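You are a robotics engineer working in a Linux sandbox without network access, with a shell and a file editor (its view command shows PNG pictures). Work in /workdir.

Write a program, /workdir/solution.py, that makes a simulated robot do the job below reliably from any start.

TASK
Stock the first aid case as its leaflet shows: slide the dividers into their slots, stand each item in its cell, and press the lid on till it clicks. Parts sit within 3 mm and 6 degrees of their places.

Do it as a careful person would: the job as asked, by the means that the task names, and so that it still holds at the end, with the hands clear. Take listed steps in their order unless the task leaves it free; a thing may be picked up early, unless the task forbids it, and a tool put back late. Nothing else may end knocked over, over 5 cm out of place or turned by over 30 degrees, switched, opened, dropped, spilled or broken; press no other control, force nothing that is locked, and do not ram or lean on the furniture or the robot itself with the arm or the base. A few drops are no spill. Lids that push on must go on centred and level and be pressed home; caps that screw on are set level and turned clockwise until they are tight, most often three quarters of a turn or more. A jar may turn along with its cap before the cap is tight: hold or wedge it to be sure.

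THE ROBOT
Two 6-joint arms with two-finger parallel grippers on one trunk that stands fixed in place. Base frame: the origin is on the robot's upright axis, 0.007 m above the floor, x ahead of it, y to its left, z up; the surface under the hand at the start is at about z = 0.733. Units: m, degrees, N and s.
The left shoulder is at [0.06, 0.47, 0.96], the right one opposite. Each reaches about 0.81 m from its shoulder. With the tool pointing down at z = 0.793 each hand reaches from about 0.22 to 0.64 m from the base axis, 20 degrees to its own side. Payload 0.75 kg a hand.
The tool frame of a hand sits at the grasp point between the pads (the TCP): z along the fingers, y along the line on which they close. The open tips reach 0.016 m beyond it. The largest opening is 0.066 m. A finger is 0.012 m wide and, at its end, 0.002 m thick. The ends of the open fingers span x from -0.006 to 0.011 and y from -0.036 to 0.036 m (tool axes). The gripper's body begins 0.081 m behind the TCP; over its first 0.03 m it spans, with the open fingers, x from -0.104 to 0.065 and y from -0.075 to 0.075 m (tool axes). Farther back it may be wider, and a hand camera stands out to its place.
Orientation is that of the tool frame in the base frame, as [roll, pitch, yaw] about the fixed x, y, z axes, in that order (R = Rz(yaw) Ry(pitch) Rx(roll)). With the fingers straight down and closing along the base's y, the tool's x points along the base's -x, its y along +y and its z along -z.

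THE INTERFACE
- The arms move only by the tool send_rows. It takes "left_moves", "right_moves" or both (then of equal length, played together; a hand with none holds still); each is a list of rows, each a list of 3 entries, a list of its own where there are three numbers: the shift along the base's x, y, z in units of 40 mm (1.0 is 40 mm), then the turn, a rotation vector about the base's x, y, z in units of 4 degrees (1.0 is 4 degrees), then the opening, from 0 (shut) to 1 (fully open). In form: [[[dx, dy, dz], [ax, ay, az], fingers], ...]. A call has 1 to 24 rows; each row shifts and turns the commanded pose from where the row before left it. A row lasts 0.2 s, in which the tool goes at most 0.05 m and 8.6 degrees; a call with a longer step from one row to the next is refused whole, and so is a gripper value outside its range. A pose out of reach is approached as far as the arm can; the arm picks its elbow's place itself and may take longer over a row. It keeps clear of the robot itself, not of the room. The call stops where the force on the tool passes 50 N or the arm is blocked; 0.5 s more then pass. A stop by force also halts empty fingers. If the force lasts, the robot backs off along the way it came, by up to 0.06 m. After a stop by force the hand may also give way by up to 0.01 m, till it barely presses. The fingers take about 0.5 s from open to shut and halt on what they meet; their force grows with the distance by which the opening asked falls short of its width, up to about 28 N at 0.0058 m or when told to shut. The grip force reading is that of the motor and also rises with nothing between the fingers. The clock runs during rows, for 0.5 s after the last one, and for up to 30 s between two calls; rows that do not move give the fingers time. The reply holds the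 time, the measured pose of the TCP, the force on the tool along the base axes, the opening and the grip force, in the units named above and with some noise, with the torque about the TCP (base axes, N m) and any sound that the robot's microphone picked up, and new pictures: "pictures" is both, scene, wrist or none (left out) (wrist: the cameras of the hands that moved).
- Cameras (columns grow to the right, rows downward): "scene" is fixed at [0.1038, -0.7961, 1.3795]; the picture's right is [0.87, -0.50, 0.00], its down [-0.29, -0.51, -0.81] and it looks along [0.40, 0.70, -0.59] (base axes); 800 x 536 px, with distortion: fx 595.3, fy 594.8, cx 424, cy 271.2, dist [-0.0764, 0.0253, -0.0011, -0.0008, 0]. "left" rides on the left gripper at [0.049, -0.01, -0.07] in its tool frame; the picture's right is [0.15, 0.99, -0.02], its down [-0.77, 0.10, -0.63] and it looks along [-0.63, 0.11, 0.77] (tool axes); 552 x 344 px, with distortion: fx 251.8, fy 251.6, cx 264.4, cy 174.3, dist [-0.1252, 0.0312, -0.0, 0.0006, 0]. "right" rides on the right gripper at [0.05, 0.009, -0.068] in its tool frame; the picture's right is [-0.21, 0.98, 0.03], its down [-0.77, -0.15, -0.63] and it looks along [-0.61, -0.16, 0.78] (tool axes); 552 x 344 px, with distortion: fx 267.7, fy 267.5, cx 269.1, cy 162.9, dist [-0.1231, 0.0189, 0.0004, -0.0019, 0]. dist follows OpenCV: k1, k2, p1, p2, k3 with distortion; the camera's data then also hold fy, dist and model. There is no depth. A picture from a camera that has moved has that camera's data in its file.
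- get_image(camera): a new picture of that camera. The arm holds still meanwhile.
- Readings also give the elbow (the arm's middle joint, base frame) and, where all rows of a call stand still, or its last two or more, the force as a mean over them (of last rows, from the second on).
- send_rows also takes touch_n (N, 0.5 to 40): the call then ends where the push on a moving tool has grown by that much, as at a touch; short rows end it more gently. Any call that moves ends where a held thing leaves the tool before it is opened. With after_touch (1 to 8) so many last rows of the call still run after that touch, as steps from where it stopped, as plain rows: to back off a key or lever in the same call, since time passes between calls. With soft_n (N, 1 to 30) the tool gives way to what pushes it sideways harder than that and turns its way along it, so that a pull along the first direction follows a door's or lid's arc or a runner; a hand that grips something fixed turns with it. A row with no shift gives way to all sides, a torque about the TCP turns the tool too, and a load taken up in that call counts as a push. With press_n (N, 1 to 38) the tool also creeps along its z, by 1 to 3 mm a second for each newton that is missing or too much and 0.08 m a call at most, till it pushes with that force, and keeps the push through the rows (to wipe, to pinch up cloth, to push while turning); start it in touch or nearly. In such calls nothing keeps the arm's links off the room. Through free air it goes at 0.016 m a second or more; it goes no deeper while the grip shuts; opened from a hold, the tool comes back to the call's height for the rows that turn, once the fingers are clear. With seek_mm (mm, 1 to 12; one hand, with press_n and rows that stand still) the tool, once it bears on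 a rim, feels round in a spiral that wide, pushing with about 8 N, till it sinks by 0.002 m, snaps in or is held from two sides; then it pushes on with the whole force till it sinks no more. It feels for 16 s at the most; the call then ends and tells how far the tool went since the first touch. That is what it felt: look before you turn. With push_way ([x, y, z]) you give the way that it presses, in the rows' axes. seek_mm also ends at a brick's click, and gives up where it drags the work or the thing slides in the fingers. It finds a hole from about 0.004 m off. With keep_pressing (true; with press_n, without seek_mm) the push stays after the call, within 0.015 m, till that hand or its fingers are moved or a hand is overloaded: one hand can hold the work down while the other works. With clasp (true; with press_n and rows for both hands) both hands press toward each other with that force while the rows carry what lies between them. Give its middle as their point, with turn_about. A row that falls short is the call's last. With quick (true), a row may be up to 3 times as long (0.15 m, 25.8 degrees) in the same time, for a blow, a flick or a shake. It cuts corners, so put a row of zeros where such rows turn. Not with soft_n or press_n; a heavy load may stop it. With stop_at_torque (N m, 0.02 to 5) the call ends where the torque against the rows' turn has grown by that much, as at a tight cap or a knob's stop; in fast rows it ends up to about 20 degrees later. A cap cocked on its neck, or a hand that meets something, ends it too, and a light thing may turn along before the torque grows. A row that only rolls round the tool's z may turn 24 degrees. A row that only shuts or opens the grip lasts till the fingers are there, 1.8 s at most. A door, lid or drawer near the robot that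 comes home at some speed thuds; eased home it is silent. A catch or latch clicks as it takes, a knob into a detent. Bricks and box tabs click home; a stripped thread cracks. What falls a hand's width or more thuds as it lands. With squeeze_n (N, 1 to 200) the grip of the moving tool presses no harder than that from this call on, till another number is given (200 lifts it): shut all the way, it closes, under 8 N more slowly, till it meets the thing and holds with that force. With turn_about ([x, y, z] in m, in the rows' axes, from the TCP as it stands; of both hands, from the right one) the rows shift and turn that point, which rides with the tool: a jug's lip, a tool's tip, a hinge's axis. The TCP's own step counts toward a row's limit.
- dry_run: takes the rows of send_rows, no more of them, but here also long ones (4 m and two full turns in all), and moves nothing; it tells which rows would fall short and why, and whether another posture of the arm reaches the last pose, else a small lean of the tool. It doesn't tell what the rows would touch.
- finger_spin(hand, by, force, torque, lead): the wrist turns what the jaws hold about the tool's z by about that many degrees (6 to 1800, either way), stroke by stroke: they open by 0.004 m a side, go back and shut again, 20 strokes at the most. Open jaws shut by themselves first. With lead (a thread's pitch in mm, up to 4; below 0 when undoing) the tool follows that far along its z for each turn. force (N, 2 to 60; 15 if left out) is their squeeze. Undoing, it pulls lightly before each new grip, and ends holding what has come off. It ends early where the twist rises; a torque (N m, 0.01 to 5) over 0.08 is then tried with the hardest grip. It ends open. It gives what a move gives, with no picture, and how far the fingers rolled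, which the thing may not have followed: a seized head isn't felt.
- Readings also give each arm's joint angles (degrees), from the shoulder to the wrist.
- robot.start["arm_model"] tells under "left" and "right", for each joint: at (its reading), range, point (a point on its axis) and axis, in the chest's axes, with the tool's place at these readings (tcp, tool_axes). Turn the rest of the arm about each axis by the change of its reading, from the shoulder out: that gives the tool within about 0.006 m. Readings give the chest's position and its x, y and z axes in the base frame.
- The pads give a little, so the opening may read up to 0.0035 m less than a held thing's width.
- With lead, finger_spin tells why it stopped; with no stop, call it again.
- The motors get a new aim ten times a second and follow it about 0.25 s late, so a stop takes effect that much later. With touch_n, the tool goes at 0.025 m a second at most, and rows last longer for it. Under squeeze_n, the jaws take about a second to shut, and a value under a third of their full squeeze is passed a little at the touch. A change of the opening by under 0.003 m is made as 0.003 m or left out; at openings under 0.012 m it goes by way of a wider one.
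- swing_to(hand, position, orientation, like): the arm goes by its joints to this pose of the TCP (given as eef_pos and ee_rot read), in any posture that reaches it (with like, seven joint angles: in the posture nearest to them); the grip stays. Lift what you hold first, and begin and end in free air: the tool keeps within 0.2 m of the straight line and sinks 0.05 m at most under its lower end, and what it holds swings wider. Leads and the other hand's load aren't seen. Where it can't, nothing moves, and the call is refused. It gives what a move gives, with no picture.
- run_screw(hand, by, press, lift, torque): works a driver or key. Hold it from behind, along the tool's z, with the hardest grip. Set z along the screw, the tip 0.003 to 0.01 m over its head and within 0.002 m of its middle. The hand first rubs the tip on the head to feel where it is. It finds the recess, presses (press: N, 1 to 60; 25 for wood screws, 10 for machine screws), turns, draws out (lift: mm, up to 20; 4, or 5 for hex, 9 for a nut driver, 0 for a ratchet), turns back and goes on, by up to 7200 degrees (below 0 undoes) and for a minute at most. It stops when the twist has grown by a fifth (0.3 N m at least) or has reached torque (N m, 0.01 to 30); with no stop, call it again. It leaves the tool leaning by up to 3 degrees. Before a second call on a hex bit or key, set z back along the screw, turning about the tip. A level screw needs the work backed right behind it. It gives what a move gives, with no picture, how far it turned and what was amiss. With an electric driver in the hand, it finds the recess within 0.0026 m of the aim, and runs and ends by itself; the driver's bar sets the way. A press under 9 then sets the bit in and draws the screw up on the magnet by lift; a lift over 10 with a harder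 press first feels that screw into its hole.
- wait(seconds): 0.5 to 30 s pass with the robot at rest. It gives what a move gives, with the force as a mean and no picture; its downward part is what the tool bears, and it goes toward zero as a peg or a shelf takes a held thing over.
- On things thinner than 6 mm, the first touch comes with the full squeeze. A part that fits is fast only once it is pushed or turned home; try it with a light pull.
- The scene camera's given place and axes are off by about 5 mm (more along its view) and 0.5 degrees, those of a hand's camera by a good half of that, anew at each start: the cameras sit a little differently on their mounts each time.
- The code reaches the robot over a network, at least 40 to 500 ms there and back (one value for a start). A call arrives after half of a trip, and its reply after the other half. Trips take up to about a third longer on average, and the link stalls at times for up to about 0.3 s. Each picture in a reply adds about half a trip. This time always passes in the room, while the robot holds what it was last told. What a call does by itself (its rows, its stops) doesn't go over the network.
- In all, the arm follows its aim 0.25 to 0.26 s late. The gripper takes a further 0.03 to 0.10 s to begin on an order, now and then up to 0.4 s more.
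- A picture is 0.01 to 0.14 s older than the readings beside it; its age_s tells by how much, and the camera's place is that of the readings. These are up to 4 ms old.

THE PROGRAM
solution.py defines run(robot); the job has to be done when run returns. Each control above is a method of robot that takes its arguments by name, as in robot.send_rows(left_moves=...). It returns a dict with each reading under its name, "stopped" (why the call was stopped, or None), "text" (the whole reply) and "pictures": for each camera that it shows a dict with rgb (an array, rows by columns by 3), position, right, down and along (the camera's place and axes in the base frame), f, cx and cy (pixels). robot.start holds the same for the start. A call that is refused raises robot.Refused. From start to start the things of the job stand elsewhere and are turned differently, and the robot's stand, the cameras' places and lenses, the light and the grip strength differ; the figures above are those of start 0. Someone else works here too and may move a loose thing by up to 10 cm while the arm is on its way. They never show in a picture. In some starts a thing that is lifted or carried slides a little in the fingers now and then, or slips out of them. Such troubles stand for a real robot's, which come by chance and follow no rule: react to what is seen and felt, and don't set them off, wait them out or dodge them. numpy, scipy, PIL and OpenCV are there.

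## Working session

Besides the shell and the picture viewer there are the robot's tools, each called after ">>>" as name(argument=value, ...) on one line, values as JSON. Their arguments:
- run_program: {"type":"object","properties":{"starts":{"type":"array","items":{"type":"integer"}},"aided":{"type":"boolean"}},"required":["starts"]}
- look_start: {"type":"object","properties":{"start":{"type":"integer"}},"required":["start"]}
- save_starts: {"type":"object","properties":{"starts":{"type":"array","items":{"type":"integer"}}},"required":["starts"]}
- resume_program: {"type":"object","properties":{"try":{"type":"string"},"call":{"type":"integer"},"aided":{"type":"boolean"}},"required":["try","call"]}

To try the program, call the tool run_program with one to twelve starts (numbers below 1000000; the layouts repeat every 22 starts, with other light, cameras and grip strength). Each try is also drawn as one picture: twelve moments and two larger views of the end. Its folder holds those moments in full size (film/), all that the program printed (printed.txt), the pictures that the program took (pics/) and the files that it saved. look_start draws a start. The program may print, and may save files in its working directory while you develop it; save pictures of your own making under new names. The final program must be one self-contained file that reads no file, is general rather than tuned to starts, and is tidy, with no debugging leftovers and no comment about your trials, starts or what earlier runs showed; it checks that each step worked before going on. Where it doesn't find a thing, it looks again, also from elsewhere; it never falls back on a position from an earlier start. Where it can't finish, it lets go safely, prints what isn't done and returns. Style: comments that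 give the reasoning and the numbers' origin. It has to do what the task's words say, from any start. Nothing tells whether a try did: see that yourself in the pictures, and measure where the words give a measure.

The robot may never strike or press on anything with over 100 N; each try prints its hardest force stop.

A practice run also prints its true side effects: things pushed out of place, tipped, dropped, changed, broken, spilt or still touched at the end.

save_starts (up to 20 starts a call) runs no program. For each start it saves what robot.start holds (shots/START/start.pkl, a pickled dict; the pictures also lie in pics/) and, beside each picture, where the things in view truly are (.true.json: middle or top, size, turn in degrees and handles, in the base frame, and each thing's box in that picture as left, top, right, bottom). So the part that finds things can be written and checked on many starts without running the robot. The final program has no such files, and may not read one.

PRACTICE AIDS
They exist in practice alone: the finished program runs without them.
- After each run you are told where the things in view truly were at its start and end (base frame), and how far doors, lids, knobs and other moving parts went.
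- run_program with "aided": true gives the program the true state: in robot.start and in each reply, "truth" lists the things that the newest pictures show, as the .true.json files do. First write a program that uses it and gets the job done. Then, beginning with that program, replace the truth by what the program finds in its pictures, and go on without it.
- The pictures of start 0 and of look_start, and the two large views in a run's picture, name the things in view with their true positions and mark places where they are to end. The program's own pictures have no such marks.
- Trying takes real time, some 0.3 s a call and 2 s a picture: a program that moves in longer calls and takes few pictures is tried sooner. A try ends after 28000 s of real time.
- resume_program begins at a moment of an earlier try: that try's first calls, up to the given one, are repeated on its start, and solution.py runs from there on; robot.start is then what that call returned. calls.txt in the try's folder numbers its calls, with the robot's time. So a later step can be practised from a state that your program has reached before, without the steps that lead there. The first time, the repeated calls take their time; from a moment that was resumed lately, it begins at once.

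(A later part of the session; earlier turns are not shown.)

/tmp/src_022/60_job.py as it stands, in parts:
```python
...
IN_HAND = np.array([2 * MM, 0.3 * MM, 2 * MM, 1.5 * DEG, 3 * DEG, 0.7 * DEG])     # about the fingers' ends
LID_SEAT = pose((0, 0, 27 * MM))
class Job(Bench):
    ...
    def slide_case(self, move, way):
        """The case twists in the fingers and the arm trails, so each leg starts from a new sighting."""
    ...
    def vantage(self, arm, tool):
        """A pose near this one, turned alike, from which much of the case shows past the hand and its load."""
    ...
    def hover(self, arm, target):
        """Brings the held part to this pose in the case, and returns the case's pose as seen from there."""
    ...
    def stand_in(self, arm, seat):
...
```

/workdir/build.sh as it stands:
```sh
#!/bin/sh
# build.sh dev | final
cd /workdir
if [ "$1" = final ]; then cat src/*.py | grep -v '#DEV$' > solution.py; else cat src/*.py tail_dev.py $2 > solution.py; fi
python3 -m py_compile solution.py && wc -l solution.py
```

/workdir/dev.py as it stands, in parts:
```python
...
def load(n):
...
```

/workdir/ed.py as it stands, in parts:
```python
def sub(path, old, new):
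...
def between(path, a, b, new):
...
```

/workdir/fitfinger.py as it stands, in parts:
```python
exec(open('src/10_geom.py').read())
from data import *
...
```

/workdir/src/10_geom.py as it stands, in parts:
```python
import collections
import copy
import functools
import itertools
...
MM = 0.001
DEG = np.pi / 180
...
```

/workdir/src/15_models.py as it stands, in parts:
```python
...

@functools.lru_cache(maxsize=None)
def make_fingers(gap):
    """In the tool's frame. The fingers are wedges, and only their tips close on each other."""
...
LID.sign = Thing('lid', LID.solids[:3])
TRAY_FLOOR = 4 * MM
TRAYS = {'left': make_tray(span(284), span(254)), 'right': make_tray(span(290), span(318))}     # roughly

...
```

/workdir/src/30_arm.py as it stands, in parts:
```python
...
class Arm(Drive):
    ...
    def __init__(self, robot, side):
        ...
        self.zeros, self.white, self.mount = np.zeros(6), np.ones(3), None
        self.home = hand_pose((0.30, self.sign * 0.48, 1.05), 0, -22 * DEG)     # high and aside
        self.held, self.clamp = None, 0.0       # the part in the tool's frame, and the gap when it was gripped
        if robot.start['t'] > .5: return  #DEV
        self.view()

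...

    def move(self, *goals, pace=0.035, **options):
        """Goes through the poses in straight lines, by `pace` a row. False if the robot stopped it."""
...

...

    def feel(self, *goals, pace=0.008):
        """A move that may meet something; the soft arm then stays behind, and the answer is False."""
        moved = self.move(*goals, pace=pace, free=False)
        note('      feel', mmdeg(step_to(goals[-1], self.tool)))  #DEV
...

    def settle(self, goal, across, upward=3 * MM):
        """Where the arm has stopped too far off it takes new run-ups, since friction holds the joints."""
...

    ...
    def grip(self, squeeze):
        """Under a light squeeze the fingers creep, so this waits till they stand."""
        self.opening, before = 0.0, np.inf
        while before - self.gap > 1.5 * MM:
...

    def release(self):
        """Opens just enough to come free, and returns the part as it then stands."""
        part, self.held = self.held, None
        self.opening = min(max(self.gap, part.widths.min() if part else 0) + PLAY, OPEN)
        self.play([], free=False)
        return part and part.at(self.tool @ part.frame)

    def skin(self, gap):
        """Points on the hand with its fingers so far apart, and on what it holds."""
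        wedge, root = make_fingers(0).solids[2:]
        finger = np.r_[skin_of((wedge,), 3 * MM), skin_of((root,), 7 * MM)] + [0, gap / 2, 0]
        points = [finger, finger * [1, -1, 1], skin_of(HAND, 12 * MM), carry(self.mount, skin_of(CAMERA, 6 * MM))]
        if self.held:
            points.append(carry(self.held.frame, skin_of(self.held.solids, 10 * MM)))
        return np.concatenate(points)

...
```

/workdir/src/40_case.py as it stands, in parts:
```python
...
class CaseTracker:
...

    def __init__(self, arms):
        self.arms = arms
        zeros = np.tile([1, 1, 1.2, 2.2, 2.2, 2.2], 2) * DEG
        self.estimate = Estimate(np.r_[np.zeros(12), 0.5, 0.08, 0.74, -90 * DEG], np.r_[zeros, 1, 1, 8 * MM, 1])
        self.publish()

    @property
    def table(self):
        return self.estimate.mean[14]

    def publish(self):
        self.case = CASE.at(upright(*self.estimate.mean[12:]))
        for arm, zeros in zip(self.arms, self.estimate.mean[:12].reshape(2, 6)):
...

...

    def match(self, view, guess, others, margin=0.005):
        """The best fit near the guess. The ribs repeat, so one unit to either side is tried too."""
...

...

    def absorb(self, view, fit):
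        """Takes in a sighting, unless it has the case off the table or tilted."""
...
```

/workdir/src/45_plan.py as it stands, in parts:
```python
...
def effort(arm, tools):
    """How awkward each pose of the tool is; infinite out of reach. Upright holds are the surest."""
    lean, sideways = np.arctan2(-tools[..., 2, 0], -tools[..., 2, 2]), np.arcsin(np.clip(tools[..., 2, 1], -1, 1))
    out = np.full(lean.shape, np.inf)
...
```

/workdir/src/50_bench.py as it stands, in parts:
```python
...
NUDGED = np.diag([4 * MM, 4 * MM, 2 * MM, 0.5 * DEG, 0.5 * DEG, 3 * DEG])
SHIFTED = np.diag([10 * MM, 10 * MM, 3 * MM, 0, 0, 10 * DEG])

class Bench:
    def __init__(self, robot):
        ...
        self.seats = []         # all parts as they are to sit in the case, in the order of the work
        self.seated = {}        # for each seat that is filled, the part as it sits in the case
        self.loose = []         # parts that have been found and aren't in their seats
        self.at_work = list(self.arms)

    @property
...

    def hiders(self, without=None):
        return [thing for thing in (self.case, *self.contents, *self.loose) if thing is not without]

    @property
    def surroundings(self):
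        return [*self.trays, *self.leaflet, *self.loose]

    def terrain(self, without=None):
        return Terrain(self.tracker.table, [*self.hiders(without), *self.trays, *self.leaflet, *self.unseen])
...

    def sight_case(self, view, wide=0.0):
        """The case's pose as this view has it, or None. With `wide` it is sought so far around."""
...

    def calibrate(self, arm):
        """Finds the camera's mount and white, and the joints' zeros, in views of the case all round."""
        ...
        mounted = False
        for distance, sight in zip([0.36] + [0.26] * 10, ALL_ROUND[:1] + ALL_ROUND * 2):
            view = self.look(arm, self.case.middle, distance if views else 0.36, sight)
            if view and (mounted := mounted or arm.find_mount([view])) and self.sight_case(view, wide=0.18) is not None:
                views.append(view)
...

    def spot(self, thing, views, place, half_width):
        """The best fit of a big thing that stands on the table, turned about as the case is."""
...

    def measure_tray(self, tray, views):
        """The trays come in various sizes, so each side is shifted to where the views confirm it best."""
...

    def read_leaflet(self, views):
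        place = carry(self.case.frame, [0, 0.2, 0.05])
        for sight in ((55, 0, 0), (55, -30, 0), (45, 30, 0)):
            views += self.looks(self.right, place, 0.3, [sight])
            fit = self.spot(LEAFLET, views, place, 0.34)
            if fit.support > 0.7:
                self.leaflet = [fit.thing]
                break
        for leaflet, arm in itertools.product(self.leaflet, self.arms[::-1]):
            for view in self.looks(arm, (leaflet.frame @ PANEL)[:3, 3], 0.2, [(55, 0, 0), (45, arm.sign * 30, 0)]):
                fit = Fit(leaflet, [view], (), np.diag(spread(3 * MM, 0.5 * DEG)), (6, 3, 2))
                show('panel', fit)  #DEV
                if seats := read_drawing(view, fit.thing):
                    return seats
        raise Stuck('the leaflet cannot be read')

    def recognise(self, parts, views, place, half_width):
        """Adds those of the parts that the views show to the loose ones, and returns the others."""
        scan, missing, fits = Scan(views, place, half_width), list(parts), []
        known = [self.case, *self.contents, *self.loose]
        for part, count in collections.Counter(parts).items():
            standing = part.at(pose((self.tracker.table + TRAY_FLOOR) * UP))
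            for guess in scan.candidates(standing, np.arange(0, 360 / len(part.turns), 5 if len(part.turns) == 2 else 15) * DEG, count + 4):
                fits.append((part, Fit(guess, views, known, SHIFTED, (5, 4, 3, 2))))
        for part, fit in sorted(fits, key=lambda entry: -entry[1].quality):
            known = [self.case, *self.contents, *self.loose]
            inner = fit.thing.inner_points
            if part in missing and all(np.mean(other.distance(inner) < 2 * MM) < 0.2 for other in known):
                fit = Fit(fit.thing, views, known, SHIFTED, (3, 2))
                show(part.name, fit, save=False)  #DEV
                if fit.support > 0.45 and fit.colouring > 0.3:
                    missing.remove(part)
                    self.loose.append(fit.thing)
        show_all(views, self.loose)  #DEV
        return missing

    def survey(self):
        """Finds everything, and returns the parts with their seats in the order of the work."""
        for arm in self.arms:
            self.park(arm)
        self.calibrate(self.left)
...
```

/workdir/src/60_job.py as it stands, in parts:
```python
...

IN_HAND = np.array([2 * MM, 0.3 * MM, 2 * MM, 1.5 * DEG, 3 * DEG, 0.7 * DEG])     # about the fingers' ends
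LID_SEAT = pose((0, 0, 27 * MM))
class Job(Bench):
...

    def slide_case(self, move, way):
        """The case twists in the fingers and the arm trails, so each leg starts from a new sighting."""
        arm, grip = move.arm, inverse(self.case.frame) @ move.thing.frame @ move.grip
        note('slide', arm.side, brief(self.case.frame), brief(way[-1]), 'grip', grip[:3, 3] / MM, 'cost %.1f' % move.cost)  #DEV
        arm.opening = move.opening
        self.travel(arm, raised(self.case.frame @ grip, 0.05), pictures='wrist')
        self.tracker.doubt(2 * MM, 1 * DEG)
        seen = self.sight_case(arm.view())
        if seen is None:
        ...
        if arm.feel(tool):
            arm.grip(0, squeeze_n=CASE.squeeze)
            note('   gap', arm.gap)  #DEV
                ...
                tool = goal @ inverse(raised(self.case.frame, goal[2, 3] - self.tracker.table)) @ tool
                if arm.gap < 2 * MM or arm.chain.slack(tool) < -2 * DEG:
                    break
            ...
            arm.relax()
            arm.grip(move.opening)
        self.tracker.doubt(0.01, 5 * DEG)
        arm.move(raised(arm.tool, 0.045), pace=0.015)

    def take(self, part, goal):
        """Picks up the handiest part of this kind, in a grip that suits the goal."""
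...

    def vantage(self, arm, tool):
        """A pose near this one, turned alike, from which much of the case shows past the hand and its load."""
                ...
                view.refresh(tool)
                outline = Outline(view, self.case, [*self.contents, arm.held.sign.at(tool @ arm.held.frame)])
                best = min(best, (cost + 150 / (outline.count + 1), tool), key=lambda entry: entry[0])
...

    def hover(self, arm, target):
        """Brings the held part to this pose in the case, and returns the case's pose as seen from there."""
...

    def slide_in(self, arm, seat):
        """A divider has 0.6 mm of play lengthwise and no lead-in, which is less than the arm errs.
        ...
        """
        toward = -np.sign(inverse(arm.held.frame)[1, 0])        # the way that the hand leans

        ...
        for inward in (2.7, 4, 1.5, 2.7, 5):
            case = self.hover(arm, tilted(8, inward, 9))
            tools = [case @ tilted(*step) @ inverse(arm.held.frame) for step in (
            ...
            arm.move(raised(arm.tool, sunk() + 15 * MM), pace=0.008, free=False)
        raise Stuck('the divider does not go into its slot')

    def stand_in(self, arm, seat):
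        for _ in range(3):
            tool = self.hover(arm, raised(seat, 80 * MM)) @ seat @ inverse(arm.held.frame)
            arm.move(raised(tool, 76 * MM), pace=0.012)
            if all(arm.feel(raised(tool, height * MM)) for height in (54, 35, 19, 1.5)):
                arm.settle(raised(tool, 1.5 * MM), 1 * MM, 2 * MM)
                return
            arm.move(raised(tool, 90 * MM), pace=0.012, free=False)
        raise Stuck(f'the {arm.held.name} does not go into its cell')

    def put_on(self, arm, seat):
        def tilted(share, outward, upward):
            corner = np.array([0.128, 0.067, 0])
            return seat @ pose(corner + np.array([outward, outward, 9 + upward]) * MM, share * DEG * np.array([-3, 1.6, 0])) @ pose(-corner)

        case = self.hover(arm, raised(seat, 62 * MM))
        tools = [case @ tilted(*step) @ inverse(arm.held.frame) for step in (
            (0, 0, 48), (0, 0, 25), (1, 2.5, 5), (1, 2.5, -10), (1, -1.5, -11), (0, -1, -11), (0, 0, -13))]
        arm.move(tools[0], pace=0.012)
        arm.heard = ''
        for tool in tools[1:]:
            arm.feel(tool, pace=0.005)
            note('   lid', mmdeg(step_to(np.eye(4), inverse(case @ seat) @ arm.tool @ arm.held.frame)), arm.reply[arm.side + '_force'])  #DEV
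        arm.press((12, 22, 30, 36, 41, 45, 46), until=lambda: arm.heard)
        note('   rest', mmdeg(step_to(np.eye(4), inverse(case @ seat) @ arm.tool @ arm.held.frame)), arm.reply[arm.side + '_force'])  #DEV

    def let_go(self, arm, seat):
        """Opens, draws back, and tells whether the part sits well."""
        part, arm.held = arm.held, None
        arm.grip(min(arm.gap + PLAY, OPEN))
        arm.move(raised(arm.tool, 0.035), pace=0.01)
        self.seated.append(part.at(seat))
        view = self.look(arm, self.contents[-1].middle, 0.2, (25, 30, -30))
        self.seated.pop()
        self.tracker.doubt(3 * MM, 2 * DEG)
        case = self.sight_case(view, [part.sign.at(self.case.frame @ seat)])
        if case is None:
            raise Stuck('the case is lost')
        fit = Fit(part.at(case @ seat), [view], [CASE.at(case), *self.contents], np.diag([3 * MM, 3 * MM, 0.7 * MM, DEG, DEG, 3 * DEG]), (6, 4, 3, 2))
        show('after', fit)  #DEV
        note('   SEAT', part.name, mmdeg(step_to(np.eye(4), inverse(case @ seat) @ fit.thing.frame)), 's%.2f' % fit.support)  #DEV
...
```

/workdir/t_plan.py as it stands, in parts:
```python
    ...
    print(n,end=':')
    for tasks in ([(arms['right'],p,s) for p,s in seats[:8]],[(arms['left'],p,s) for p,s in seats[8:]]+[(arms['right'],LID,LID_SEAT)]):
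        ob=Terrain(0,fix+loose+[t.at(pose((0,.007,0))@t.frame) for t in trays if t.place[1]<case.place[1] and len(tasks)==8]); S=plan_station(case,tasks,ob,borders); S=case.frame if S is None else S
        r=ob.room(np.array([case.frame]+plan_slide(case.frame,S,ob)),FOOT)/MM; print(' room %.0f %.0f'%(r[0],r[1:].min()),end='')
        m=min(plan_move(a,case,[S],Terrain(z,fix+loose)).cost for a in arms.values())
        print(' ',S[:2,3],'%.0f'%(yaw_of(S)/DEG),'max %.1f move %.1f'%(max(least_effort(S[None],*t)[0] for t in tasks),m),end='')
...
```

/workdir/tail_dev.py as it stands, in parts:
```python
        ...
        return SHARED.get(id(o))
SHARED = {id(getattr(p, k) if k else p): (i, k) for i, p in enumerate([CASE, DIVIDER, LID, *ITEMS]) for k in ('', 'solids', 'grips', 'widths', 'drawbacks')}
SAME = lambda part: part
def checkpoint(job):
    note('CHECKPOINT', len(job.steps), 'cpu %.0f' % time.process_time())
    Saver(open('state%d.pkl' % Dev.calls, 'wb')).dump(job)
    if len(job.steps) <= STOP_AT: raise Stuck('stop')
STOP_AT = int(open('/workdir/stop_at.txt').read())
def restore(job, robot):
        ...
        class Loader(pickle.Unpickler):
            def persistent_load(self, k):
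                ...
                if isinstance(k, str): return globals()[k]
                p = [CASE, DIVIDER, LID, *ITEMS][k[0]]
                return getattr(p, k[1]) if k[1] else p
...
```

```bash
cd /workdir && export OMP_NUM_THREADS=1 OPENBLAS_NUM_THREADS=1; python3 - <<'E'
from ed import *
p='src/40_case.py'
sub(p,'''        self.arms = arms
''','''        self.arms = arms
        self.seated = {}        # for each seat that is filled, the part as it sits in the case
''')
between(p,"    def match(","    def absorb",'''    def contents(self, frame):
        return [part.at(frame @ part.frame) for part in self.seated.values()]

    def fit(self, view, frame, others, reaches=(3, 2)):
        return Fit(CASE.at(frame), [view], [*others, *self.contents(frame)], ANYHOW, reaches)

    def match(self, view, frame, others, margin=0.005):
        """The best fit near this pose. The ribs repeat, so one unit to either side is tried too."""
        frame = best_fit(CASE.at(frame), [view], [*others, *self.contents(frame)], JOLTED).thing.frame
        fit = self.fit(view, frame, others)
        while True:
            beside = [self.fit(view, fit.thing.frame @ pose((side * PITCH * MM, 0, 0)), others) for side in (-1, 1)]
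            best = max(beside, key=lambda fit: fit.quality)
            if best.quality < fit.quality + margin:
                return fit
            fit = best

    def search(self, view, half_width, others):
        """The best fits so far around; an arm not yet calibrated sees the case higher or lower."""
        scan, yaws = Scan([view], self.case.place, half_width), yaw_of(self.case.frame) + np.arange(-60, 61, 3) * DEG
        guesses = [guess.frame for height in self.table + np.array([-14, 0, 14]) * MM
                   for guess in scan.candidates(CASE.at(pose((0, 0, height))), yaws, 3)]
        fits = sorted((self.fit(view, guess, others, (6, 4, 2)) for guess in guesses),
                      key=lambda fit: fit.quality * fit.count ** 0.5)
        return [self.match(view, fit.thing.frame, others) for fit in fits[-2:] if fit.count > 80]

''')
p='src/30_arm.py'
sub(p,'''        self.home = hand_pose((0.30, self.sign * 0.48, 1.05), 0, -22 * DEG)     # high and aside
''','')
sub(p,'''    def move(self, *goals''','''    @property
    def home(self):
        """High and aside; what the hand holds stays upright."""
        return hand_pose((0.30, self.sign * 0.48, 1.05), 0, lean_of(self.tool) if self.held else -22 * DEG)

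    def move(self, *goals''')
sub(p,'''    def skin(self, gap):
        """Points on the hand with its fingers so far apart, and on what it holds."""''','''    def skin(self, gap, load=True):
        """Points on the hand with its fingers so far apart, and on its load."""''')
sub(p,"        if self.held:\n            points.append","        if self.held and load:\n            points.append")
sub('src/15_models.py','''@functools.lru_cache(maxsize=None)
def make_fingers''','''def lean_of(tools):
    return np.arctan2(-tools[..., 2, 0], -tools[..., 2, 2])


@functools.lru_cache(maxsize=None)
def make_fingers''')
sub('src/45_plan.py',"np.arctan2(-tools[..., 2, 0], -tools[..., 2, 2]), np.arcsin","lean_of(tools), np.arcsin")
sub('src/15_models.py',"TRAY_FLOOR = 4 * MM\n","LID_SEAT = pose((0, 0, 27 * MM))     # on the case's flange\nTRAY_FLOOR = 4 * MM\n")

p='src/50_bench.py'
sub(p,"        self.seated = {}        # for each seat that is filled, the part as it sits in the case\n","        self.seated = self.tracker.seated\n")
between(p,"    @property\n    def contents","    @property\n    def empty_seats","")
between(p,"    def hiders","    def terrain",'''    def hiders(self, without=None):
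        things = self.case, *self.tracker.contents(self.case.frame), *self.loose
        return [thing for thing in things if thing is not without]

''')
between(p,"    def sight_case","    def calibrate",'''    def sight_case(self, view, wide=False):
        """The case's pose as this view has it, or None. A `wide` search needs all of it in view."""
        held = view.arm.held
        others = self.loose + ([held.sign.at(view.tool @ held.frame)] if held else [])
        fit = self.tracker.match(view, self.case.frame, others, 0.005 if wide else 0.06)
        if wide:
            if fit.support < 0.66:
                fit = max([fit, *self.tracker.search(view, 0.33, others)], key=lambda fit: fit.quality)
            found = fit.support > 0.58
        else:
            self.tracker.doubt(2 * MM, 1 * DEG)
            found = fit.support > 0.5 and np.linalg.norm(fit.thing.place - self.case.place) < 16 * MM
        show('case', fit)  #DEV
        if found and fit.count > 80 and self.tracker.absorb(view, fit):
            return Fit(self.case, [view], fit.others, NUDGED, (4, 3, 2)).thing.frame
        note('CASE NOT SEEN')  #DEV
        return None

    def find_case(self):
        for arm in sorted(self.free_arms, key=lambda arm: arm not in self.at_work):
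            for view in self.looks(arm, self.case.middle, 0.3, FROM_ABOVE):
                before = self.case.place
                if self.sight_case(view, wide=True) is not None and np.linalg.norm(self.case.place - before) < 0.015:
                    return
        raise Mishap('the case is not to be seen')

''')
sub(p,'''        for distance, sight in zip([0.36] + [0.26] * 10, ALL_ROUND[:1] + ALL_ROUND * 2):
            view = self.look(arm, self.case.middle, distance if views else 0.36, sight)
            if view and (mounted := mounted or arm.find_mount([view])) and self.sight_case(view, wide=0.18) is not None:''',
'''        for sight in ALL_ROUND[:1] + ALL_ROUND * 2:
            view = self.look(arm, self.case.middle, 0.26 if views else 0.36, sight)
            mounted = mounted or view and arm.find_mount([view])
            if view and mounted and self.sight_case(view, wide=True) is not None:''')
between(p,"    def spot(","    def measure_tray",'''    def spot(self, thing, views):
        """The best fit of a big thing that stands on the table, within 15 cm and 40 degrees of its pose."""
        yaws = yaw_of(thing.frame) + np.arange(-40, 41, 2) * DEG
        guesses = Scan(views, thing.place, 0.33).candidates(thing.at(pose(self.tracker.table * UP)), yaws, 4)
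        fit = max((Fit(guess, views, (), ON_TABLE, (12, 8, 4, 3)) for guess in (thing, *guesses)),
                  key=lambda fit: fit.support)
        show(thing.name, fit)  #DEV
        return fit

''')
between(p,"    def read_leaflet",None,'''    def read_leaflet(self, views):
        """The parts at their seats, once two views of the drawing agree on them."""
        guess, readings = LEAFLET.at(self.case.frame @ pose((0, 0.2, 0))), []
        for sight in ((55, 0, 0), (55, -30, 0), (45, 30, 0)):
            views += self.looks(self.right, guess.place + 0.05 * UP, 0.3, [sight])
            fit = self.spot(guess, views)
            if fit.support > 0.7:
                break
        self.leaflet = [fit.thing]
        for arm in self.right, self.left:
            sights = (55, 0, 0), (45, arm.sign * 30, 0), (35, 0, 15), (55, -arm.sign * 30, 0)
            for view in self.looks(arm, (fit.thing.frame @ PANEL)[:3, 3], 0.2, sights):
                close = Fit(fit.thing, [view], (), np.diag(spread(3 * MM, 0.5 * DEG)), (6, 3, 2))
                show('panel', close)  #DEV
                if seats := read_drawing(view, close.thing):
                    readings.append([seat.name for seat in seats])
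                    if readings[-1] in readings[:-1]:
                        return seats
        raise Stuck('the leaflet cannot be read')

    def recognise(self, parts, views, place, fallen=False):
        """Adds such missing parts as the views show round the place to the loose ones."""
        scan, fits = Scan(views, place, 0.26), []
        for part in filter(self.missing.get, parts):
            # What has fallen may lie on any face, also in the case or on top of it.
            rests = [raised(rest, height * MM) for rest in part.rests for height in (0, 18, RIM)]
            for rest in rests if fallen else rests[:1]:
                yaws = np.arange(0, 360 if tilt_of(rest) else 180 if len(part.turns) == 2 else 1, 5) * DEG
                resting = part.at(raised(rest, self.tracker.table + TRAY_FLOOR))
                for guess in scan.candidates(resting, yaws, self.missing[part] + 4):
                    fits.append(best_fit(guess, views, self.hiders(), TUMBLED if fallen else SHIFTED))
        for fit in sorted(fits, key=lambda fit: -fit.quality):
            inner = fit.thing.inner_points
            if self.missing[fit.thing.kind] and all(np.mean(other.distance(inner) < MM) < 0.2 for other in self.hiders()):
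                fit = Fit(fit.thing, views, self.hiders(), SHIFTED, (3, 2))
                show(fit.thing.name, fit, save=False)  #DEV
                if fit.confirmed:
                    self.loose.append(fit.thing)
        show_all(views, self.loose)  #DEV

    def survey(self):
        """Finds the case, the leaflet behind it, and the trays with the parts to its right and left."""
        for arm in self.arms:
            self.park(arm)
        self.calibrate(self.left)
        self.seats = self.read_leaflet(self.calibrate(self.right)) + [LID.at(LID_SEAT)]
        for arm, parts in ((self.right, [DIVIDER, LID]), (self.left, ITEMS)):
            tray = TRAYS[arm.side].at(self.case.frame @ pose((-arm.sign * 0.31, -0.05, 0)))
            views = list(self.looks(arm, tray.place, 0.38, FROM_ABOVE[:1]))
            tray = self.spot(tray, views).thing
            views += self.looks(arm, carry(tray.frame, [0, -tray.size[1] / 5, 0]), 0.3, FROM_ABOVE)
            self.recognise(parts, views, tray.place)
            self.trays.append(self.measure_tray(self.spot(tray, views).thing, views))
        note('missing', [part.name for part in self.missing.elements()])  #DEV
        # The trays stand on the table, so all that lies between them is table too.
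        corners = np.concatenate([carry(thing.frame, thing.corners) for thing in (*self.trays, self.case)])
        self.borders = ConvexHull(corners[:, :2]).equations

    def search(self, near):
        """Looks for the missing parts: first near the place, then on the trays, then farther out."""
        places = [near, *(tray.place for tray in self.trays), self.case.place]
        places += [place + (x, y, 0) for place in places[:3] for x, y in ((0, 0.15), (0, -0.15))]
        for place in places:
            if not self.missing:
                return
            note('SEARCH', [part.name for part in self.missing.elements()], place / MM)  #DEV
            place = np.r_[place[:2], self.tracker.table]
            arm = min(self.free_arms, key=lambda arm: np.linalg.norm(place - arm.chain.shoulder))
            views = list(self.looks(arm, place, 0.3, FROM_ABOVE))
            # Whatever moved one part may have moved its neighbours and their tray.
            for thing in [thing for thing in self.loose if np.linalg.norm(thing.place - place) < 0.2]:
                fit = best_fit(thing, views, self.hiders(thing), NUDGED)
                if fit.count > 40:
                    self.loose.remove(thing)
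                    self.loose += [fit.thing] * bool(fit.confirmed)
            for k, tray in enumerate(self.trays):
                if np.linalg.norm(tray.place - place) < 0.2 and (fit := self.spot(tray, views)).support > 0.55:
                    self.trays[k] = fit.thing
            for fallen in False, True:
                self.recognise(self.missing, views, place, fallen)
''')
sub(p,"SHIFTED = np.diag([10 * MM, 10 * MM, 3 * MM, 0, 0, 10 * DEG])","SHIFTED = np.diag([4 * MM, 4 * MM, 3 * MM, 0, 0, 5 * DEG])\nTUMBLED = np.diag([5 * MM, 5 * MM, 6 * MM, 10 * DEG, 10 * DEG, 6 * DEG])")
sub(p,"        self.at_work = list(self.arms)\n","        self.borders = None     # of the part of the table that is known to be there\n        self.at_work = list(self.arms)\n")

p='src/60_job.py'
between(p,"IN_HAND =","    def slide_case",'''IN_HAND = np.array([3 * MM, 0.4 * MM, 3 * MM, 2 * DEG, 4 * DEG, 1.5 * DEG])     # about the fingers' ends
IN_SEAT = np.diag([3 * MM, 3 * MM, 0.7 * MM, 1 * DEG, 1 * DEG, 3 * DEG])


class Job(Bench):
    def __init__(self, robot):
        super().__init__(robot)
        self.tries = collections.Counter()      # for each seat
        self.stations = {}                      # where the case was left for each arm's stage of the work
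        self.origin = None                      # of the part that was taken last

    def bring_case(self):
        """Slides the case to where the next stage is easy: the dividers, or the items and the lid."""
        seats = [seat for seat in self.empty_seats if seat.kind is DIVIDER] or self.empty_seats
        tasks = [(self.left if seat.kind in ITEMS else self.right, seat) for seat in seats]
        last = self.stations.get(seats[0].kind is DIVIDER)
        if last is not None and np.abs(carry(last, FOOT) - carry(self.case.frame, FOOT)).max() < 0.02:
            return
        # A touch on their tray topples the dividers, so it is given a wider berth.
        berth = self.trays[0].at(pose((0, 7 * MM * (seats[0].kind is DIVIDER), 0)) @ self.trays[0].frame)
        outside = [thing for thing in self.loose if self.case.distance([thing.place])[0] > 0.01]
        obstacles = Terrain(0, [*self.trays, berth, *self.leaflet, *outside])
        for _ in range(5):
            station = plan_station(self.case, tasks, obstacles, self.borders)
            way = [] if station is None else plan_slide(self.case.frame, station, obstacles)
            if way: note('station', brief(station), 'room', obstacles.room(np.array([self.case.frame, *way]), FOOT) / MM)  #DEV
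            terrain = self.terrain(without=self.case)
            while way and np.isinf((move := plan_move(self.free_arms, self.case, way[-1], terrain)).cost):
                del way[-2:]
            if not way:
                break
            self.slide_case(move, way)
            self.find_case()
            note('   now', brief(self.case.frame))  #DEV
        self.stations[seats[0].kind is DIVIDER] = self.case.frame

''')
sub(p,"inverse(self.case.frame) @ move.thing.frame @ move.grip","inverse(self.case.frame) @ move.origin @ move.grip")
sub(p,'''        arm.opening = move.opening
        self.travel(arm, raised(self.case.frame @ grip, 0.05), pictures='wrist')
        self.tracker.doubt(2 * MM, 1 * DEG)
''','''        arm.opening = move.width + PLAY
        self.travel(arm, raised(self.case.frame @ grip, 0.05), pictures='wrist', squeeze_n=CASE.squeeze)
''')
sub(p,"arm.grip(0, squeeze_n=CASE.squeeze)","arm.grip(CASE.squeeze)")
sub(p,"if arm.gap < 2 * MM or arm.chain.slack(tool) < -2 * DEG:","if arm.gap < 2 * MM or not arm.chain.reaches(tool):")
sub(p,"            arm.grip(move.opening)\n","            arm.release()\n")
between(p,"    def take(","    def vantage",'''    def choose(self, seat):
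        """The next move that brings the handiest part of its kind toward the seat."""
        goal = self.case.frame @ seat.frame
        moves = [plan_move(self.arms, thing, goal, self.terrain(thing))
                 for thing in self.loose if thing.kind is seat.kind]
        if not moves:
            raise Stuck(f'the {seat.name} is not to be found')
        move = min(moves, key=lambda move: move.cost)
        if move.cost > 13:      # more than two easy moves would cost
            others = [*self.hiders(move.thing), *self.leaflet]
            places = itertools.islice(free_places(self.tracker.table, self.trays, others, self.borders), 8)
            stops = [upright(*place, yaw * DEG) @ rest
                     for place in places for yaw in range(0, 360, 45) for rest in move.thing.rests]
            room = Terrain(0, others).room(np.reshape(stops, (-1, 4, 4)), skin_of(move.thing.solids, 10 * MM))
            move = plan_move(self.arms, move.thing, goal, self.terrain(move.thing), np.array(stops)[room > 8 * MM])
        if np.isinf(move.cost):
            self.loose.remove(move.thing)
            raise Mishap(f'no grip takes the {seat.name} to its place')
        return move

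    def sight_loose(self, thing, view):
        fit = best_fit(thing, [view], self.hiders(), NUDGED)
        show('before', fit)  #DEV
        note('   shift', mmdeg(step_to(thing.frame, fit.thing.frame)))  #DEV
        if not fit.confirmed:
            raise Mishap(f'the {thing.name} is not where it was')
        return fit.thing

    def take(self, move):
        """Picks the part up, after a look at it past the fingers and another from just above it."""
        arm, thing = move.arm, move.thing
        grip, tool = inverse(thing.frame) @ move.origin @ move.grip, move.origin @ move.grip
        note('take', thing.name, arm.side, brief(move.origin), 'cost %.1f' % (move.cost - 3), 'tip', carry(move.grip, TIP) / MM, 'axis', move.grip[:3, 2] * 100)  #DEV
        rise = carry(thing.frame, thing.corners)[:, 2].max() - carry(tool, TIP)[2] + 8 * MM
        arm.opening, opening = OPEN, min(move.width + PLAY, OPEN)
        aside = np.sign(arm.mount[1, 3]) * (OPEN - opening) / 2
        terrain, skin = self.terrain(), arm.skin(OPEN)
        peeks = [raised(tool @ pose((30 * MM, aside, -back * MM)), up * MM)
                 for up in range(0, 100, 10) for back in (60, 90)]
        peek = next((peek for peek in peeks if terrain.clearance(peek, skin)[0] > 0.01), peeks[-1])
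        self.travel(arm, peek, pictures='wrist', squeeze_n=CASE.squeeze)
        self.loose.remove(thing)
        thing = self.sight_loose(thing, arm.view())
        tool, arm.opening = thing.frame @ grip, opening
        arm.move(raised(tool, max(rise + 16 * MM, arm.tool[2, 3] - tool[2, 3])), pace=0.02)
        arm.move(raised(tool, rise), pace=0.012, pictures='wrist')
        tool = self.sight_loose(thing, arm.view()).frame @ grip
        arm.settle(raised(tool, rise), 2 * MM, 4 * MM)
        if not arm.feel(tool):
            raise Mishap(f'the fingers met something at the {thing.name}')
        arm.settle(tool, 2 * MM)
        # A divider that is snatched or lifted briskly jolts its tray, and the others fall.
        delicate = thing.kind is DIVIDER
        for squeeze in [5] * delicate + [thing.squeeze]:
            arm.grip(squeeze)
        note('   gap %.1f' % (arm.gap / MM), arm.reply[arm.side + '_gripper_force'])  #DEV
        if not 0.4 * move.width < arm.gap < move.width + 6 * MM:
            raise Mishap(f'the fingers missed the {thing.name}')
        self.origin, arm.clamp = tool @ inverse(move.grip), arm.gap
        arm.held = thing.kind.squeezed.at(pose((inverse(arm.tool) @ tool)[:3, 3] * [1, 0, 1]) @ inverse(move.grip))
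        if delicate:
            arm.move(raised(arm.tool, 0.014), pace=0.004, stride=2 * MM)
        arm.move(raised(tool, 0.04), pace=0.012)

    def sight_held(self, view):
        """Measures how the part sits in the fingers, where it may have slid or swung."""
        arm, axes = view.arm, view.tool[:3, :3]
        guess = arm.held.at(view.tool @ arm.held.frame)
        freedom = linalg.block_diag(axes, axes)
        freedom[:3, 3:] = np.cross(axes.T, guess.place - carry(view.tool, TIP)).T
        fit = best_fit(guess, [view], (), freedom * IN_HAND)
        if fit.support < 0.6:
            swings = [view.tool @ pose(TIP + (0, 0, z * MM), (0, turn * DEG, 0)) @ pose(-TIP) @ arm.held.frame
                      for turn in range(-30, 31, 10) for z in (0, 8)]
            wide = max((best_fit(guess.at(swing), [view], (), 1.5 * freedom * IN_HAND) for swing in swings),
                       key=lambda fit: fit.merit)
            fit = wide if wide.merit > fit.merit + 0.07 else fit
        show('held', fit)  #DEV
        note('   in hand', mmdeg(step_to(np.eye(4), inverse(guess.frame) @ fit.thing.frame)))  #DEV
        if fit.confirmed:
            arm.held = arm.held.at(inverse(view.tool) @ fit.thing.frame)

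''')
sub(p,"[*self.contents, arm.held.sign.at(tool @ arm.held.frame)])","[*self.hiders(self.case), arm.held.sign.at(tool @ arm.held.frame)])")
between(p,"    def hover(","    def slide_in",'''    def hover(self, arm, seat, target):
        """Brings the held part to the target over its seat, and returns the case's pose as seen from there."""
        for _ in range(2):
            self.travel(arm, self.vantage(arm, self.case.frame @ target @ inverse(arm.held.frame)), pictures='wrist')
            self.sight_held(arm.view())
            if (case := self.sight_case(arm.last_view)) is not None:
                break
            self.find_case()
            self.bring_case()
            case = self.case.frame
        tool = raised(case @ seat @ inverse(arm.held.frame), 8 * MM)
        if not (arm.chain.reaches(tool) and self.terrain().clearance(tool, arm.skin(arm.gap, load=False))):
            raise Mishap(f'the {seat.name} cannot be put in as it is held' if 0 else f'the {arm.held.name} cannot be put in as it is held')
        self.travel(arm, case @ target @ inverse(arm.held.frame), pace=0.02, pictures='wrist')
        return self.sight_both(arm.view(), case)

    def sight_both(self, view, case):
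        """Measures the held part anew, and refines the case's pose by what little shows of it."""
        self.sight_held(view)
        part = view.arm.held.sign.at(view.tool @ view.arm.held.frame)
        fit = best_fit(CASE.at(case), [view], [*self.tracker.contents(case), part], 0.3 * JOLTED)
        show('near', fit)  #DEV
        compare(part, fit.thing.frame)  #DEV
        return fit.thing.frame if fit.support > 0.5 else case

''')
sub(p,"f'the {seat.name} cannot be put in as it is held' if 0 else ","")
sub(p,"toward = -np.sign(inverse(arm.held.frame)[1, 0])        # the way that the hand leans","toward = 1 if arm.held.frame[0, 1] < 0 else -1      # the way that the hand leans")
sub(p,"self.hover(arm, tilted(8, inward, 9))","self.hover(arm, seat, tilted(8, inward, 9))")
sub(p,"raise Stuck('the divider does not go into its slot')","raise Mishap('the divider does not go into its slot')")
between(p,"    def stand_in",None,'''    def stand_in(self, arm, seat):
        """Lowers the item in stages from above its neighbours, with a last look when it is in its cell."""
        for _ in range(3):
            case = self.hover(arm, seat, raised(seat, 80 * MM))
            tool = case @ seat @ inverse(arm.held.frame)
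            arm.move(raised(tool, 76 * MM), pace=0.012)
            if all(arm.feel(raised(tool, height * MM), pictures=pictures)
                   for height, pictures in ((54, 'none'), (35, 'none'), (15, 'wrist'))):
                tool = raised(self.sight_both(arm.view(), case) @ seat @ inverse(arm.held.frame), 1.5 * MM)
                if arm.feel(tool):
                    arm.settle(tool, 1 * MM, 2 * MM)
                    return
            arm.move(raised(tool, 90 * MM), pace=0.012, free=False)
        raise Mishap(f'the {arm.held.name} does not go into its cell')

    def put_on(self, arm, seat):
        """The lid fits as closely, so it too is hooked over one corner, drawn against it and set level."""
        def tilted(share, outward, upward):
            corner, shift = np.array([0.128, 0.067, 0]), np.array([outward, outward, 9 + upward]) * MM
            return seat @ pose(corner + shift, share * DEG * np.array([-3, 1.6, 0])) @ pose(-corner)

        arm.heard = ''
        for outward in (2.5, 4, 1.5):
            case = self.hover(arm, seat, raised(seat, 62 * MM))
            tools = [case @ tilted(*step) @ inverse(arm.held.frame) for step in (
                (0, 0, 48), (0, 0, 25), (1, outward, 5), (1, outward, -10), (1, -1.5, -11), (0, -1, -11), (0, 0, -13))]
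            arm.move(tools[0], pace=0.012)
            for tool in tools[1:]:
                arm.feel(tool, pace=0.005)
                note('   lid', mmdeg(step_to(np.eye(4), inverse(case @ seat) @ arm.tool @ arm.held.frame)), arm.force)  #DEV
            if arm.miss(tools[-1])[1] < 11 * MM:        # its edge is past the case's rim
                arm.press((12, 22, 30, 36, 41, 45, 46), until=lambda: arm.clicked)
            note('   rest', mmdeg(step_to(np.eye(4), inverse(case @ seat) @ arm.tool @ arm.held.frame)), arm.force)  #DEV
            if arm.clicked:
                return
            arm.move(tools[0], pace=0.008, free=False)
        raise Mishap('the lid does not click home')

    def set_down(self, arm, frame):
        """Puts the held part down at this pose on the table."""
        note('SET DOWN', brief(frame))  #DEV
        self.travel(arm, raised(frame, 0.04) @ inverse(arm.held.frame), pictures='wrist')
        self.sight_held(arm.view())
        for height in (0.015, -0.001):
            arm.feel(raised(frame, height) @ inverse(arm.held.frame), pace=0.006)
        self.loose.append(self.let_go(arm).at(frame))

    @staticmethod
    def let_go(arm):
        part = arm.held
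        arm.release()
        arm.move(raised(arm.tool, 0.04), pace=0.01)
        return part

    def inspect(self, arm, seats, distance):
        """Checks that the parts sit well, by more views where in doubt. Those that don't are loose again."""
        views, fits = [], {}
        place = carry(self.case.frame, np.mean([seat.middle for seat in seats], 0))
        for view in self.looks(arm, place, distance, ((25, 30, -30), (15, -45, 15), (35, 0, 30))):
            if (case := self.sight_case(view)) is None:
                self.find_case()
                continue
            view.refresh(inverse(case) @ view.tool)
            views.append(view)
            for seat in seats:
                others = [CASE.at(np.eye(4)), *(part for other, part in self.seated.items() if other is not seat)]
                fits[seat] = best_fit(self.seated[seat], views, others, IN_SEAT)
                show('after', fits[seat])  #DEV
                note('   SEAT', seat.name, mmdeg(np.r_[fits[seat].thing.middle - seat.middle, step_to(self.seated[seat].frame, fits[seat].thing.frame)[3:]]), 's%.2f c%.2f' % (fits[seat].support, fits[seat].colouring))  #DEV
                compare(fits[seat].thing.at(case @ fits[seat].thing.frame), case)  #DEV
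            seats = [seat for seat in seats if not (fits[seat].confirmed and self.sits_well(fits[seat].thing, seat))]
            if not seats:
                return
        for seat in filter(fits.get, seats):
            if fits[seat].confirmed or fits[seat].quality < 0.2:
                note('UNSEATED', seat.name)  #DEV
                del self.seated[seat]
            if fits[seat].confirmed:
                self.loose.append(fits[seat].thing.at(self.case.frame @ fits[seat].thing.frame))

    def sits_well(self, part, seat):
        """The task allows 3 mm and 6 degrees. At first there is a margin for the cameras' 0.7 mm of error."""
        allowed = min(1.9 + 0.3 * self.tries[seat], 3) * MM
        turn = wrap(yaw_of(part.frame), np.pi) if len(part.turns) == 2 else 0
        return np.linalg.norm(part.middle - seat.middle) < allowed and np.hypot(tilt_of(part.frame), turn) < 5 * DEG

    def stock(self, seat):
        """Moves one part to the seat or toward it."""
        self.search(self.at_work[0].tool[:3, 3])
        self.unseen = []
        self.bring_case()
        if seat.kind is LID:
            self.inspect(self.left, [other for other in self.seated if other.kind in ITEMS], 0.28)
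            if self.empty_seats != [seat]:
                return
        move = self.choose(seat)
        target = inverse(self.case.frame) @ move.goal
        self.take(move)
        if move.last:
            {DIVIDER: self.slide_in, LID: self.put_on}.get(seat.kind, self.stand_in)(move.arm, target)
            self.seated[seat] = self.let_go(move.arm).at(target)
            if seat.kind is not LID:
                self.inspect(move.arm, [seat], 0.2)
        else:
            self.set_down(move.arm, move.goal)

    def free_hands(self):
        """Puts back what a hand holds, and lifts the fingers clear."""
        for arm in self.arms:
            if arm.held:
                self.set_down(arm, self.origin)
            elif arm.tool[2, 3] < self.tracker.table + 0.11:
                self.let_go(arm)

    def work(self):
        if self.seats: self.survey = bool  #DEV
        self.survey()
        while self.empty_seats:
            checkpoint(self)  #DEV
            seat = self.empty_seats[0]
            self.tries[seat] += 1
            if self.tries[seat] > 10:
                raise Stuck(f'the {seat.name} would not go into its place')
            try:
                self.stock(seat)
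            except Mishap as mishap:
                note('MISHAP', mishap)  #DEV
                print(f'Trying again, as {mishap}.')
                with contextlib.suppress(Mishap):
                    self.free_hands()


def run(robot):
    job = Job(robot)
    job = restore(job, robot)  #DEV
    try:
        job.work()
        print('The case is stocked and its lid has clicked home.')
    except Stuck as trouble:
        left = ', '.join(seat.name for seat in job.empty_seats) or 'everything'
        print(f'Not done, as {trouble}. Still to be put in place: {left}.')
        with contextlib.suppress(Stuck):
            job.free_hands()
    for arm in list(job.at_work):
        job.park(arm)
''')
sub('src/10_geom.py',"import copy\n","import contextlib\nimport copy\n")
p='src/30_arm.py'
between(p,"    def release","    def skin",'''    def release(self):
        """Opens just enough to come free."""
        self.held, self.opening = None, min(max(self.gap, self.opening - PLAY) + PLAY, OPEN)
        self.play([], free=False)

    @property
    def clicked(self):
        return 'snap' in self.heard or 'click' in self.heard

''')
sub(p,"def feel(self, *goals, pace=0.008):","def feel(self, goal, pace=0.008, **options):")
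between(p,"        moved = self.move(*goals, pace=pace, free=False)","    def settle",'''        moved = self.move(goal, pace=pace, free=False, **options)
        note('      feel', mmdeg(step_to(goal, self.tool)))  #DEV
        return moved and np.all(self.miss(goal) < 6 * MM)

''')
p='tail_dev.py'
sub(p,"len(job.steps), 'cpu","len(job.empty_seats), 'cpu"); sub(p,"if len(job.steps) <=","if len(job.empty_seats) <=")
sub(p,"enumerate([CASE, DIVIDER, LID, *ITEMS])","enumerate([CASE, DIVIDER, LID, *ITEMS, ITEMS[6].squeezed])"); sub(p,"[CASE, DIVIDER, LID, *ITEMS][k[0]]","[CASE, DIVIDER, LID, *ITEMS, ITEMS[6].squeezed][k[0]]")
p='t_plan.py'
sub(p,"[(arms['right'],p,s) for p,s in seats[:8]],[(arms['left'],p,s) for p,s in seats[8:]]+[(arms['right'],LID,LID_SEAT)]","[(arms['right'],s) for s in seats[:8]],[(arms['left'],s) for s in seats[8:]]+[(arms['right'],LID.at(LID_SEAT))]")
sub(p,"m=min(plan_move(a,case,[S],Terrain(z,fix+loose)).cost for a in arms.values())","m=plan_move(list(arms.values()),case,S,Terrain(z,fix+loose)).cost-3")
E
./build.sh dev; python3 t_plan.py 9 5 1 2 12 13 21 2>&1 | tail
```

```text
1983 solution.py
9: room 3 9  [ 0.46 -0.08] -38 max 0.3 move 1.4 room 40 20  [0.41 0.  ] -8 max 1.7 move 1.0  1.8s
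5: room 27 13  [ 0.5  -0.02] -38 max 1.1 move 2.4 room 35 55  [0.48 0.04] -20 max 1.8 move 1.3  2.2s
Traceback (most recent call last):
  File "/workdir/t_plan.py", line 5, in <module>
    V,c,tr,arms=load(n); z=c['case'][2,3]; T=pickle.load(open(f'cal/trays{n}.pkl','rb')); trays=[TRAYS[h].at(upright(*T[h][:2,3],z,yaw_of(T[h]))) for h in T]
                                                         ~~~~^^^^^^^^^^^^^^^^^^^^^^^^^^
FileNotFoundError: [Errno 2] No such file or directory: 'cal/trays1.pkl'
```

```bash
cd /workdir && export OMP_NUM_THREADS=1 OPENBLAS_NUM_THREADS=1; python3 - <<'E'
from ed import *
p='src/30_arm.py'
sub(p,"self.opening, before = 0.0, np.inf","self.ajar, self.opening, before = self.opening or self.ajar, 0.0, np.inf")
sub(p,'''"""Opens just enough to come free."""''','''"""Opens as far as before the grip."""''')
sub(p,"min(max(self.gap, self.opening - PLAY) + PLAY, OPEN)","self.opening or self.ajar")
sub(p,"        self.held, self.clamp = None, 0.0       # the part in the tool's frame, and the gap when it was gripped\n","        self.held = None                        # the part in the fingers, in the tool's frame\n        self.ajar, self.clamp = OPEN, 0.0       # the fingers' gap before the last grip, and after it\n")
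E
./build.sh dev; python3 t_plan.py 13 12 21 2>&1 | tail
```

```text
1984 solution.py
13: room 9 12  [0.35 0.17] -26 max 2.5 move 0.5 room 22 23  [0.41 0.12] 10 max 1.9 move 0.5  1.6s
12: room 30 12  [0.44 0.11] -34 max 2.2 move 0.7 room 21 21  [0.45 0.06] 2 max 1.3 move 0.6  1.7s
21: room 20 12  [0.37 0.16] -29 max 2.5 move 0.5 room 26 26  [0.39 0.11] 13 max 1.3 move 0.5  1.5s
```

>>> run_program(starts=[1,70], aided=true)

```text
start 1: the program ran to its end; ended at 1713 s after 706 calls; force stops 1, the hardest at 50 N; side effects: none; picture: runs/024_start1/film.png
truly, at the start (base frame, m): first aid case middle [0.57, 0.122, 0.762], turned -92.0 degrees; case divider middle [0.451, -0.14, 0.77], turned 96.0 degrees; case divider middle [0.449, -0.166, 0.77], turned 86.0 degrees; case divider middle [0.461, -0.231, 0.77], turned 91.0 degrees; case divider middle [0.454, -0.275, 0.77], turned 107.0 degrees; case divider middle [0.497, -0.115, 0.77], turned 76.0 degrees; case divider middle [0.525, -0.19, 0.77], turned 96.0 degrees; case divider middle [0.517, -0.25, 0.77], turned 99.0 degrees; case divider middle [0.509, -0.313, 0.77], turned 77.0 degrees; eye wash bottle middle [0.414, 0.307, 0.782], turned 93.0 degrees; burn gel jar middle [0.464, 0.512, 0.776], turned 8.0 degrees; bandage strip box middle [0.59, 0.335, 0.781], turned 110.0 degrees; gauze pad box middle [0.579, 0.403, 0.777], turned -169.0 degrees; elastic bandage middle [0.48, 0.444, 0.775]; exam glove box middle [0.551, 0.527, 0.779], turned 168.0 degrees; iodine bottle middle [0.483, 0.375, 0.783], turned 132.0 degrees
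truly, at the end (base frame, m): first aid case middle [0.449, 0.091, 0.762], turned -93.0 degrees; case divider middle [0.414, 0.093, 0.772], turned 87.0 degrees; case divider middle [0.411, 0.018, 0.772], turned 87.0 degrees; case divider middle [0.486, 0.14, 0.772], turned 87.0 degrees; case divider middle [0.415, 0.118, 0.772], turned 87.0 degrees; case divider middle [0.479, -0.01, 0.772], turned 87.0 degrees; case divider middle [0.481, 0.04, 0.772], turned 87.0 degrees; case divider middle [0.417, 0.168, 0.772], turned 87.0 degrees; case divider middle [0.484, 0.09, 0.772], turned 87.0 degrees; eye wash bottle middle [0.419, 0.192, 0.784], turned 14.0 degrees; burn gel jar middle [0.416, 0.142, 0.778], turned -39.0 degrees; bandage strip box middle [0.415, 0.106, 0.783], turned 88.0 degrees; gauze pad box middle [0.411, 0.057, 0.779], turned 87.0 degrees; elastic bandage middle [0.408, -0.006, 0.776]; exam glove box middle [0.489, 0.176, 0.781], turned 84.0 degrees; iodine bottle middle [0.484, 0.114, 0.785], turned 68.0 degrees
Trying again, as the gauze pad box cannot be put in as it is held.
The case is stocked and its lid has clicked home.
calls 706 cpu 158

start 70: the program ran to its end; ended at 1441 s after 555 calls; force stops 0; side effects: none; picture: runs/024_start70/film.png
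truly, at the start (base frame, m): first aid case middle [0.492, 0.048, 0.764], turned -75.0 degrees; case divider middle [0.397, -0.181, 0.772], turned 87.0 degrees; case divider middle [0.369, -0.236, 0.772], turned -96.0 degrees; case divider middle [0.37, -0.272, 0.772], turned 71.0 degrees; case divider middle [0.363, -0.333, 0.772], turned 96.0 degrees; case divider middle [0.457, -0.173, 0.772], turned 80.0 degrees; case divider middle [0.452, -0.217, 0.772], turned 74.0 degrees; case divider middle [0.426, -0.272, 0.772], turned 68.0 degrees; case divider middle [0.417, -0.386, 0.772], turned 76.0 degrees; eye wash bottle middle [0.466, 0.287, 0.784], turned 102.0 degrees; burn gel jar middle [0.35, 0.239, 0.778], turned 106.0 degrees; bandage strip box middle [0.543, 0.254, 0.783], turned 86.0 degrees; gauze pad box middle [0.54, 0.354, 0.779], turned -75.0 degrees; elastic bandage middle [0.438, 0.432, 0.777]; exam glove box middle [0.52, 0.436, 0.781], turned 155.0 degrees; iodine bottle middle [0.469, 0.366, 0.785], turned 89.0 degrees
truly, at the end (base frame, m): first aid case middle [0.436, 0.016, 0.764], turned -38.0 degrees; case divider middle [0.394, 0.004, 0.774], turned 142.0 degrees; case divider middle [0.458, 0.044, 0.774], turned 142.0 degrees; case divider middle [0.497, 0.013, 0.774], turned 142.0 degrees; case divider middle [0.537, -0.018, 0.774], turned -38.0 degrees; case divider middle [0.355, 0.035, 0.774], turned 142.0 degrees; eye wash bottle middle [0.337, 0.051, 0.786], turned 62.0 degrees; burn gel jar middle [0.375, 0.019, 0.78], turned 96.0 degrees; bandage strip box middle [0.404, -0.004, 0.785], turned 142.0 degrees; gauze pad box middle [0.44, -0.034, 0.781], turned -38.0 degrees; elastic bandage middle [0.443, 0.434, 0.776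]; exam glove box middle [0.388, 0.098, 0.783], turned 142.0 degrees; iodine bottle middle [0.438, 0.06, 0.787], turned 50.0 degrees; cotton ball jar middle [0.478, 0.028, 0.78], turned 12.0 degrees; cold spray can middle [0.516, -0.003, 0.788], turned 50.0 degrees; alcohol wipe box middle [0.548, -0.025, 0.782], turned -38.0 degrees
Trying again, as the cold spray can has slipped from the fingers.
Trying again, as the elastic bandage cannot be put in as it is held.
Trying again, as the elastic bandage is not where it was.
Trying again, as the elastic bandage cannot be put in as it is held.
Trying again, as the elastic bandage cannot be put in as it is held.
Trying again, as the elastic bandage cannot be put in as it is held.
Trying again, as the elastic bandage is not where it was.
Trying again, as the elastic bandage is not where it was.
Trying again, as the elastic bandage is not where it was.
Trying again, as the elastic bandage is not where it was.
Trying again, as the elastic bandage is not where it was.
Not done, as the elastic bandage would not go into its place. Still to be put in place: elastic bandage, lid.
calls 555 cpu 167
```

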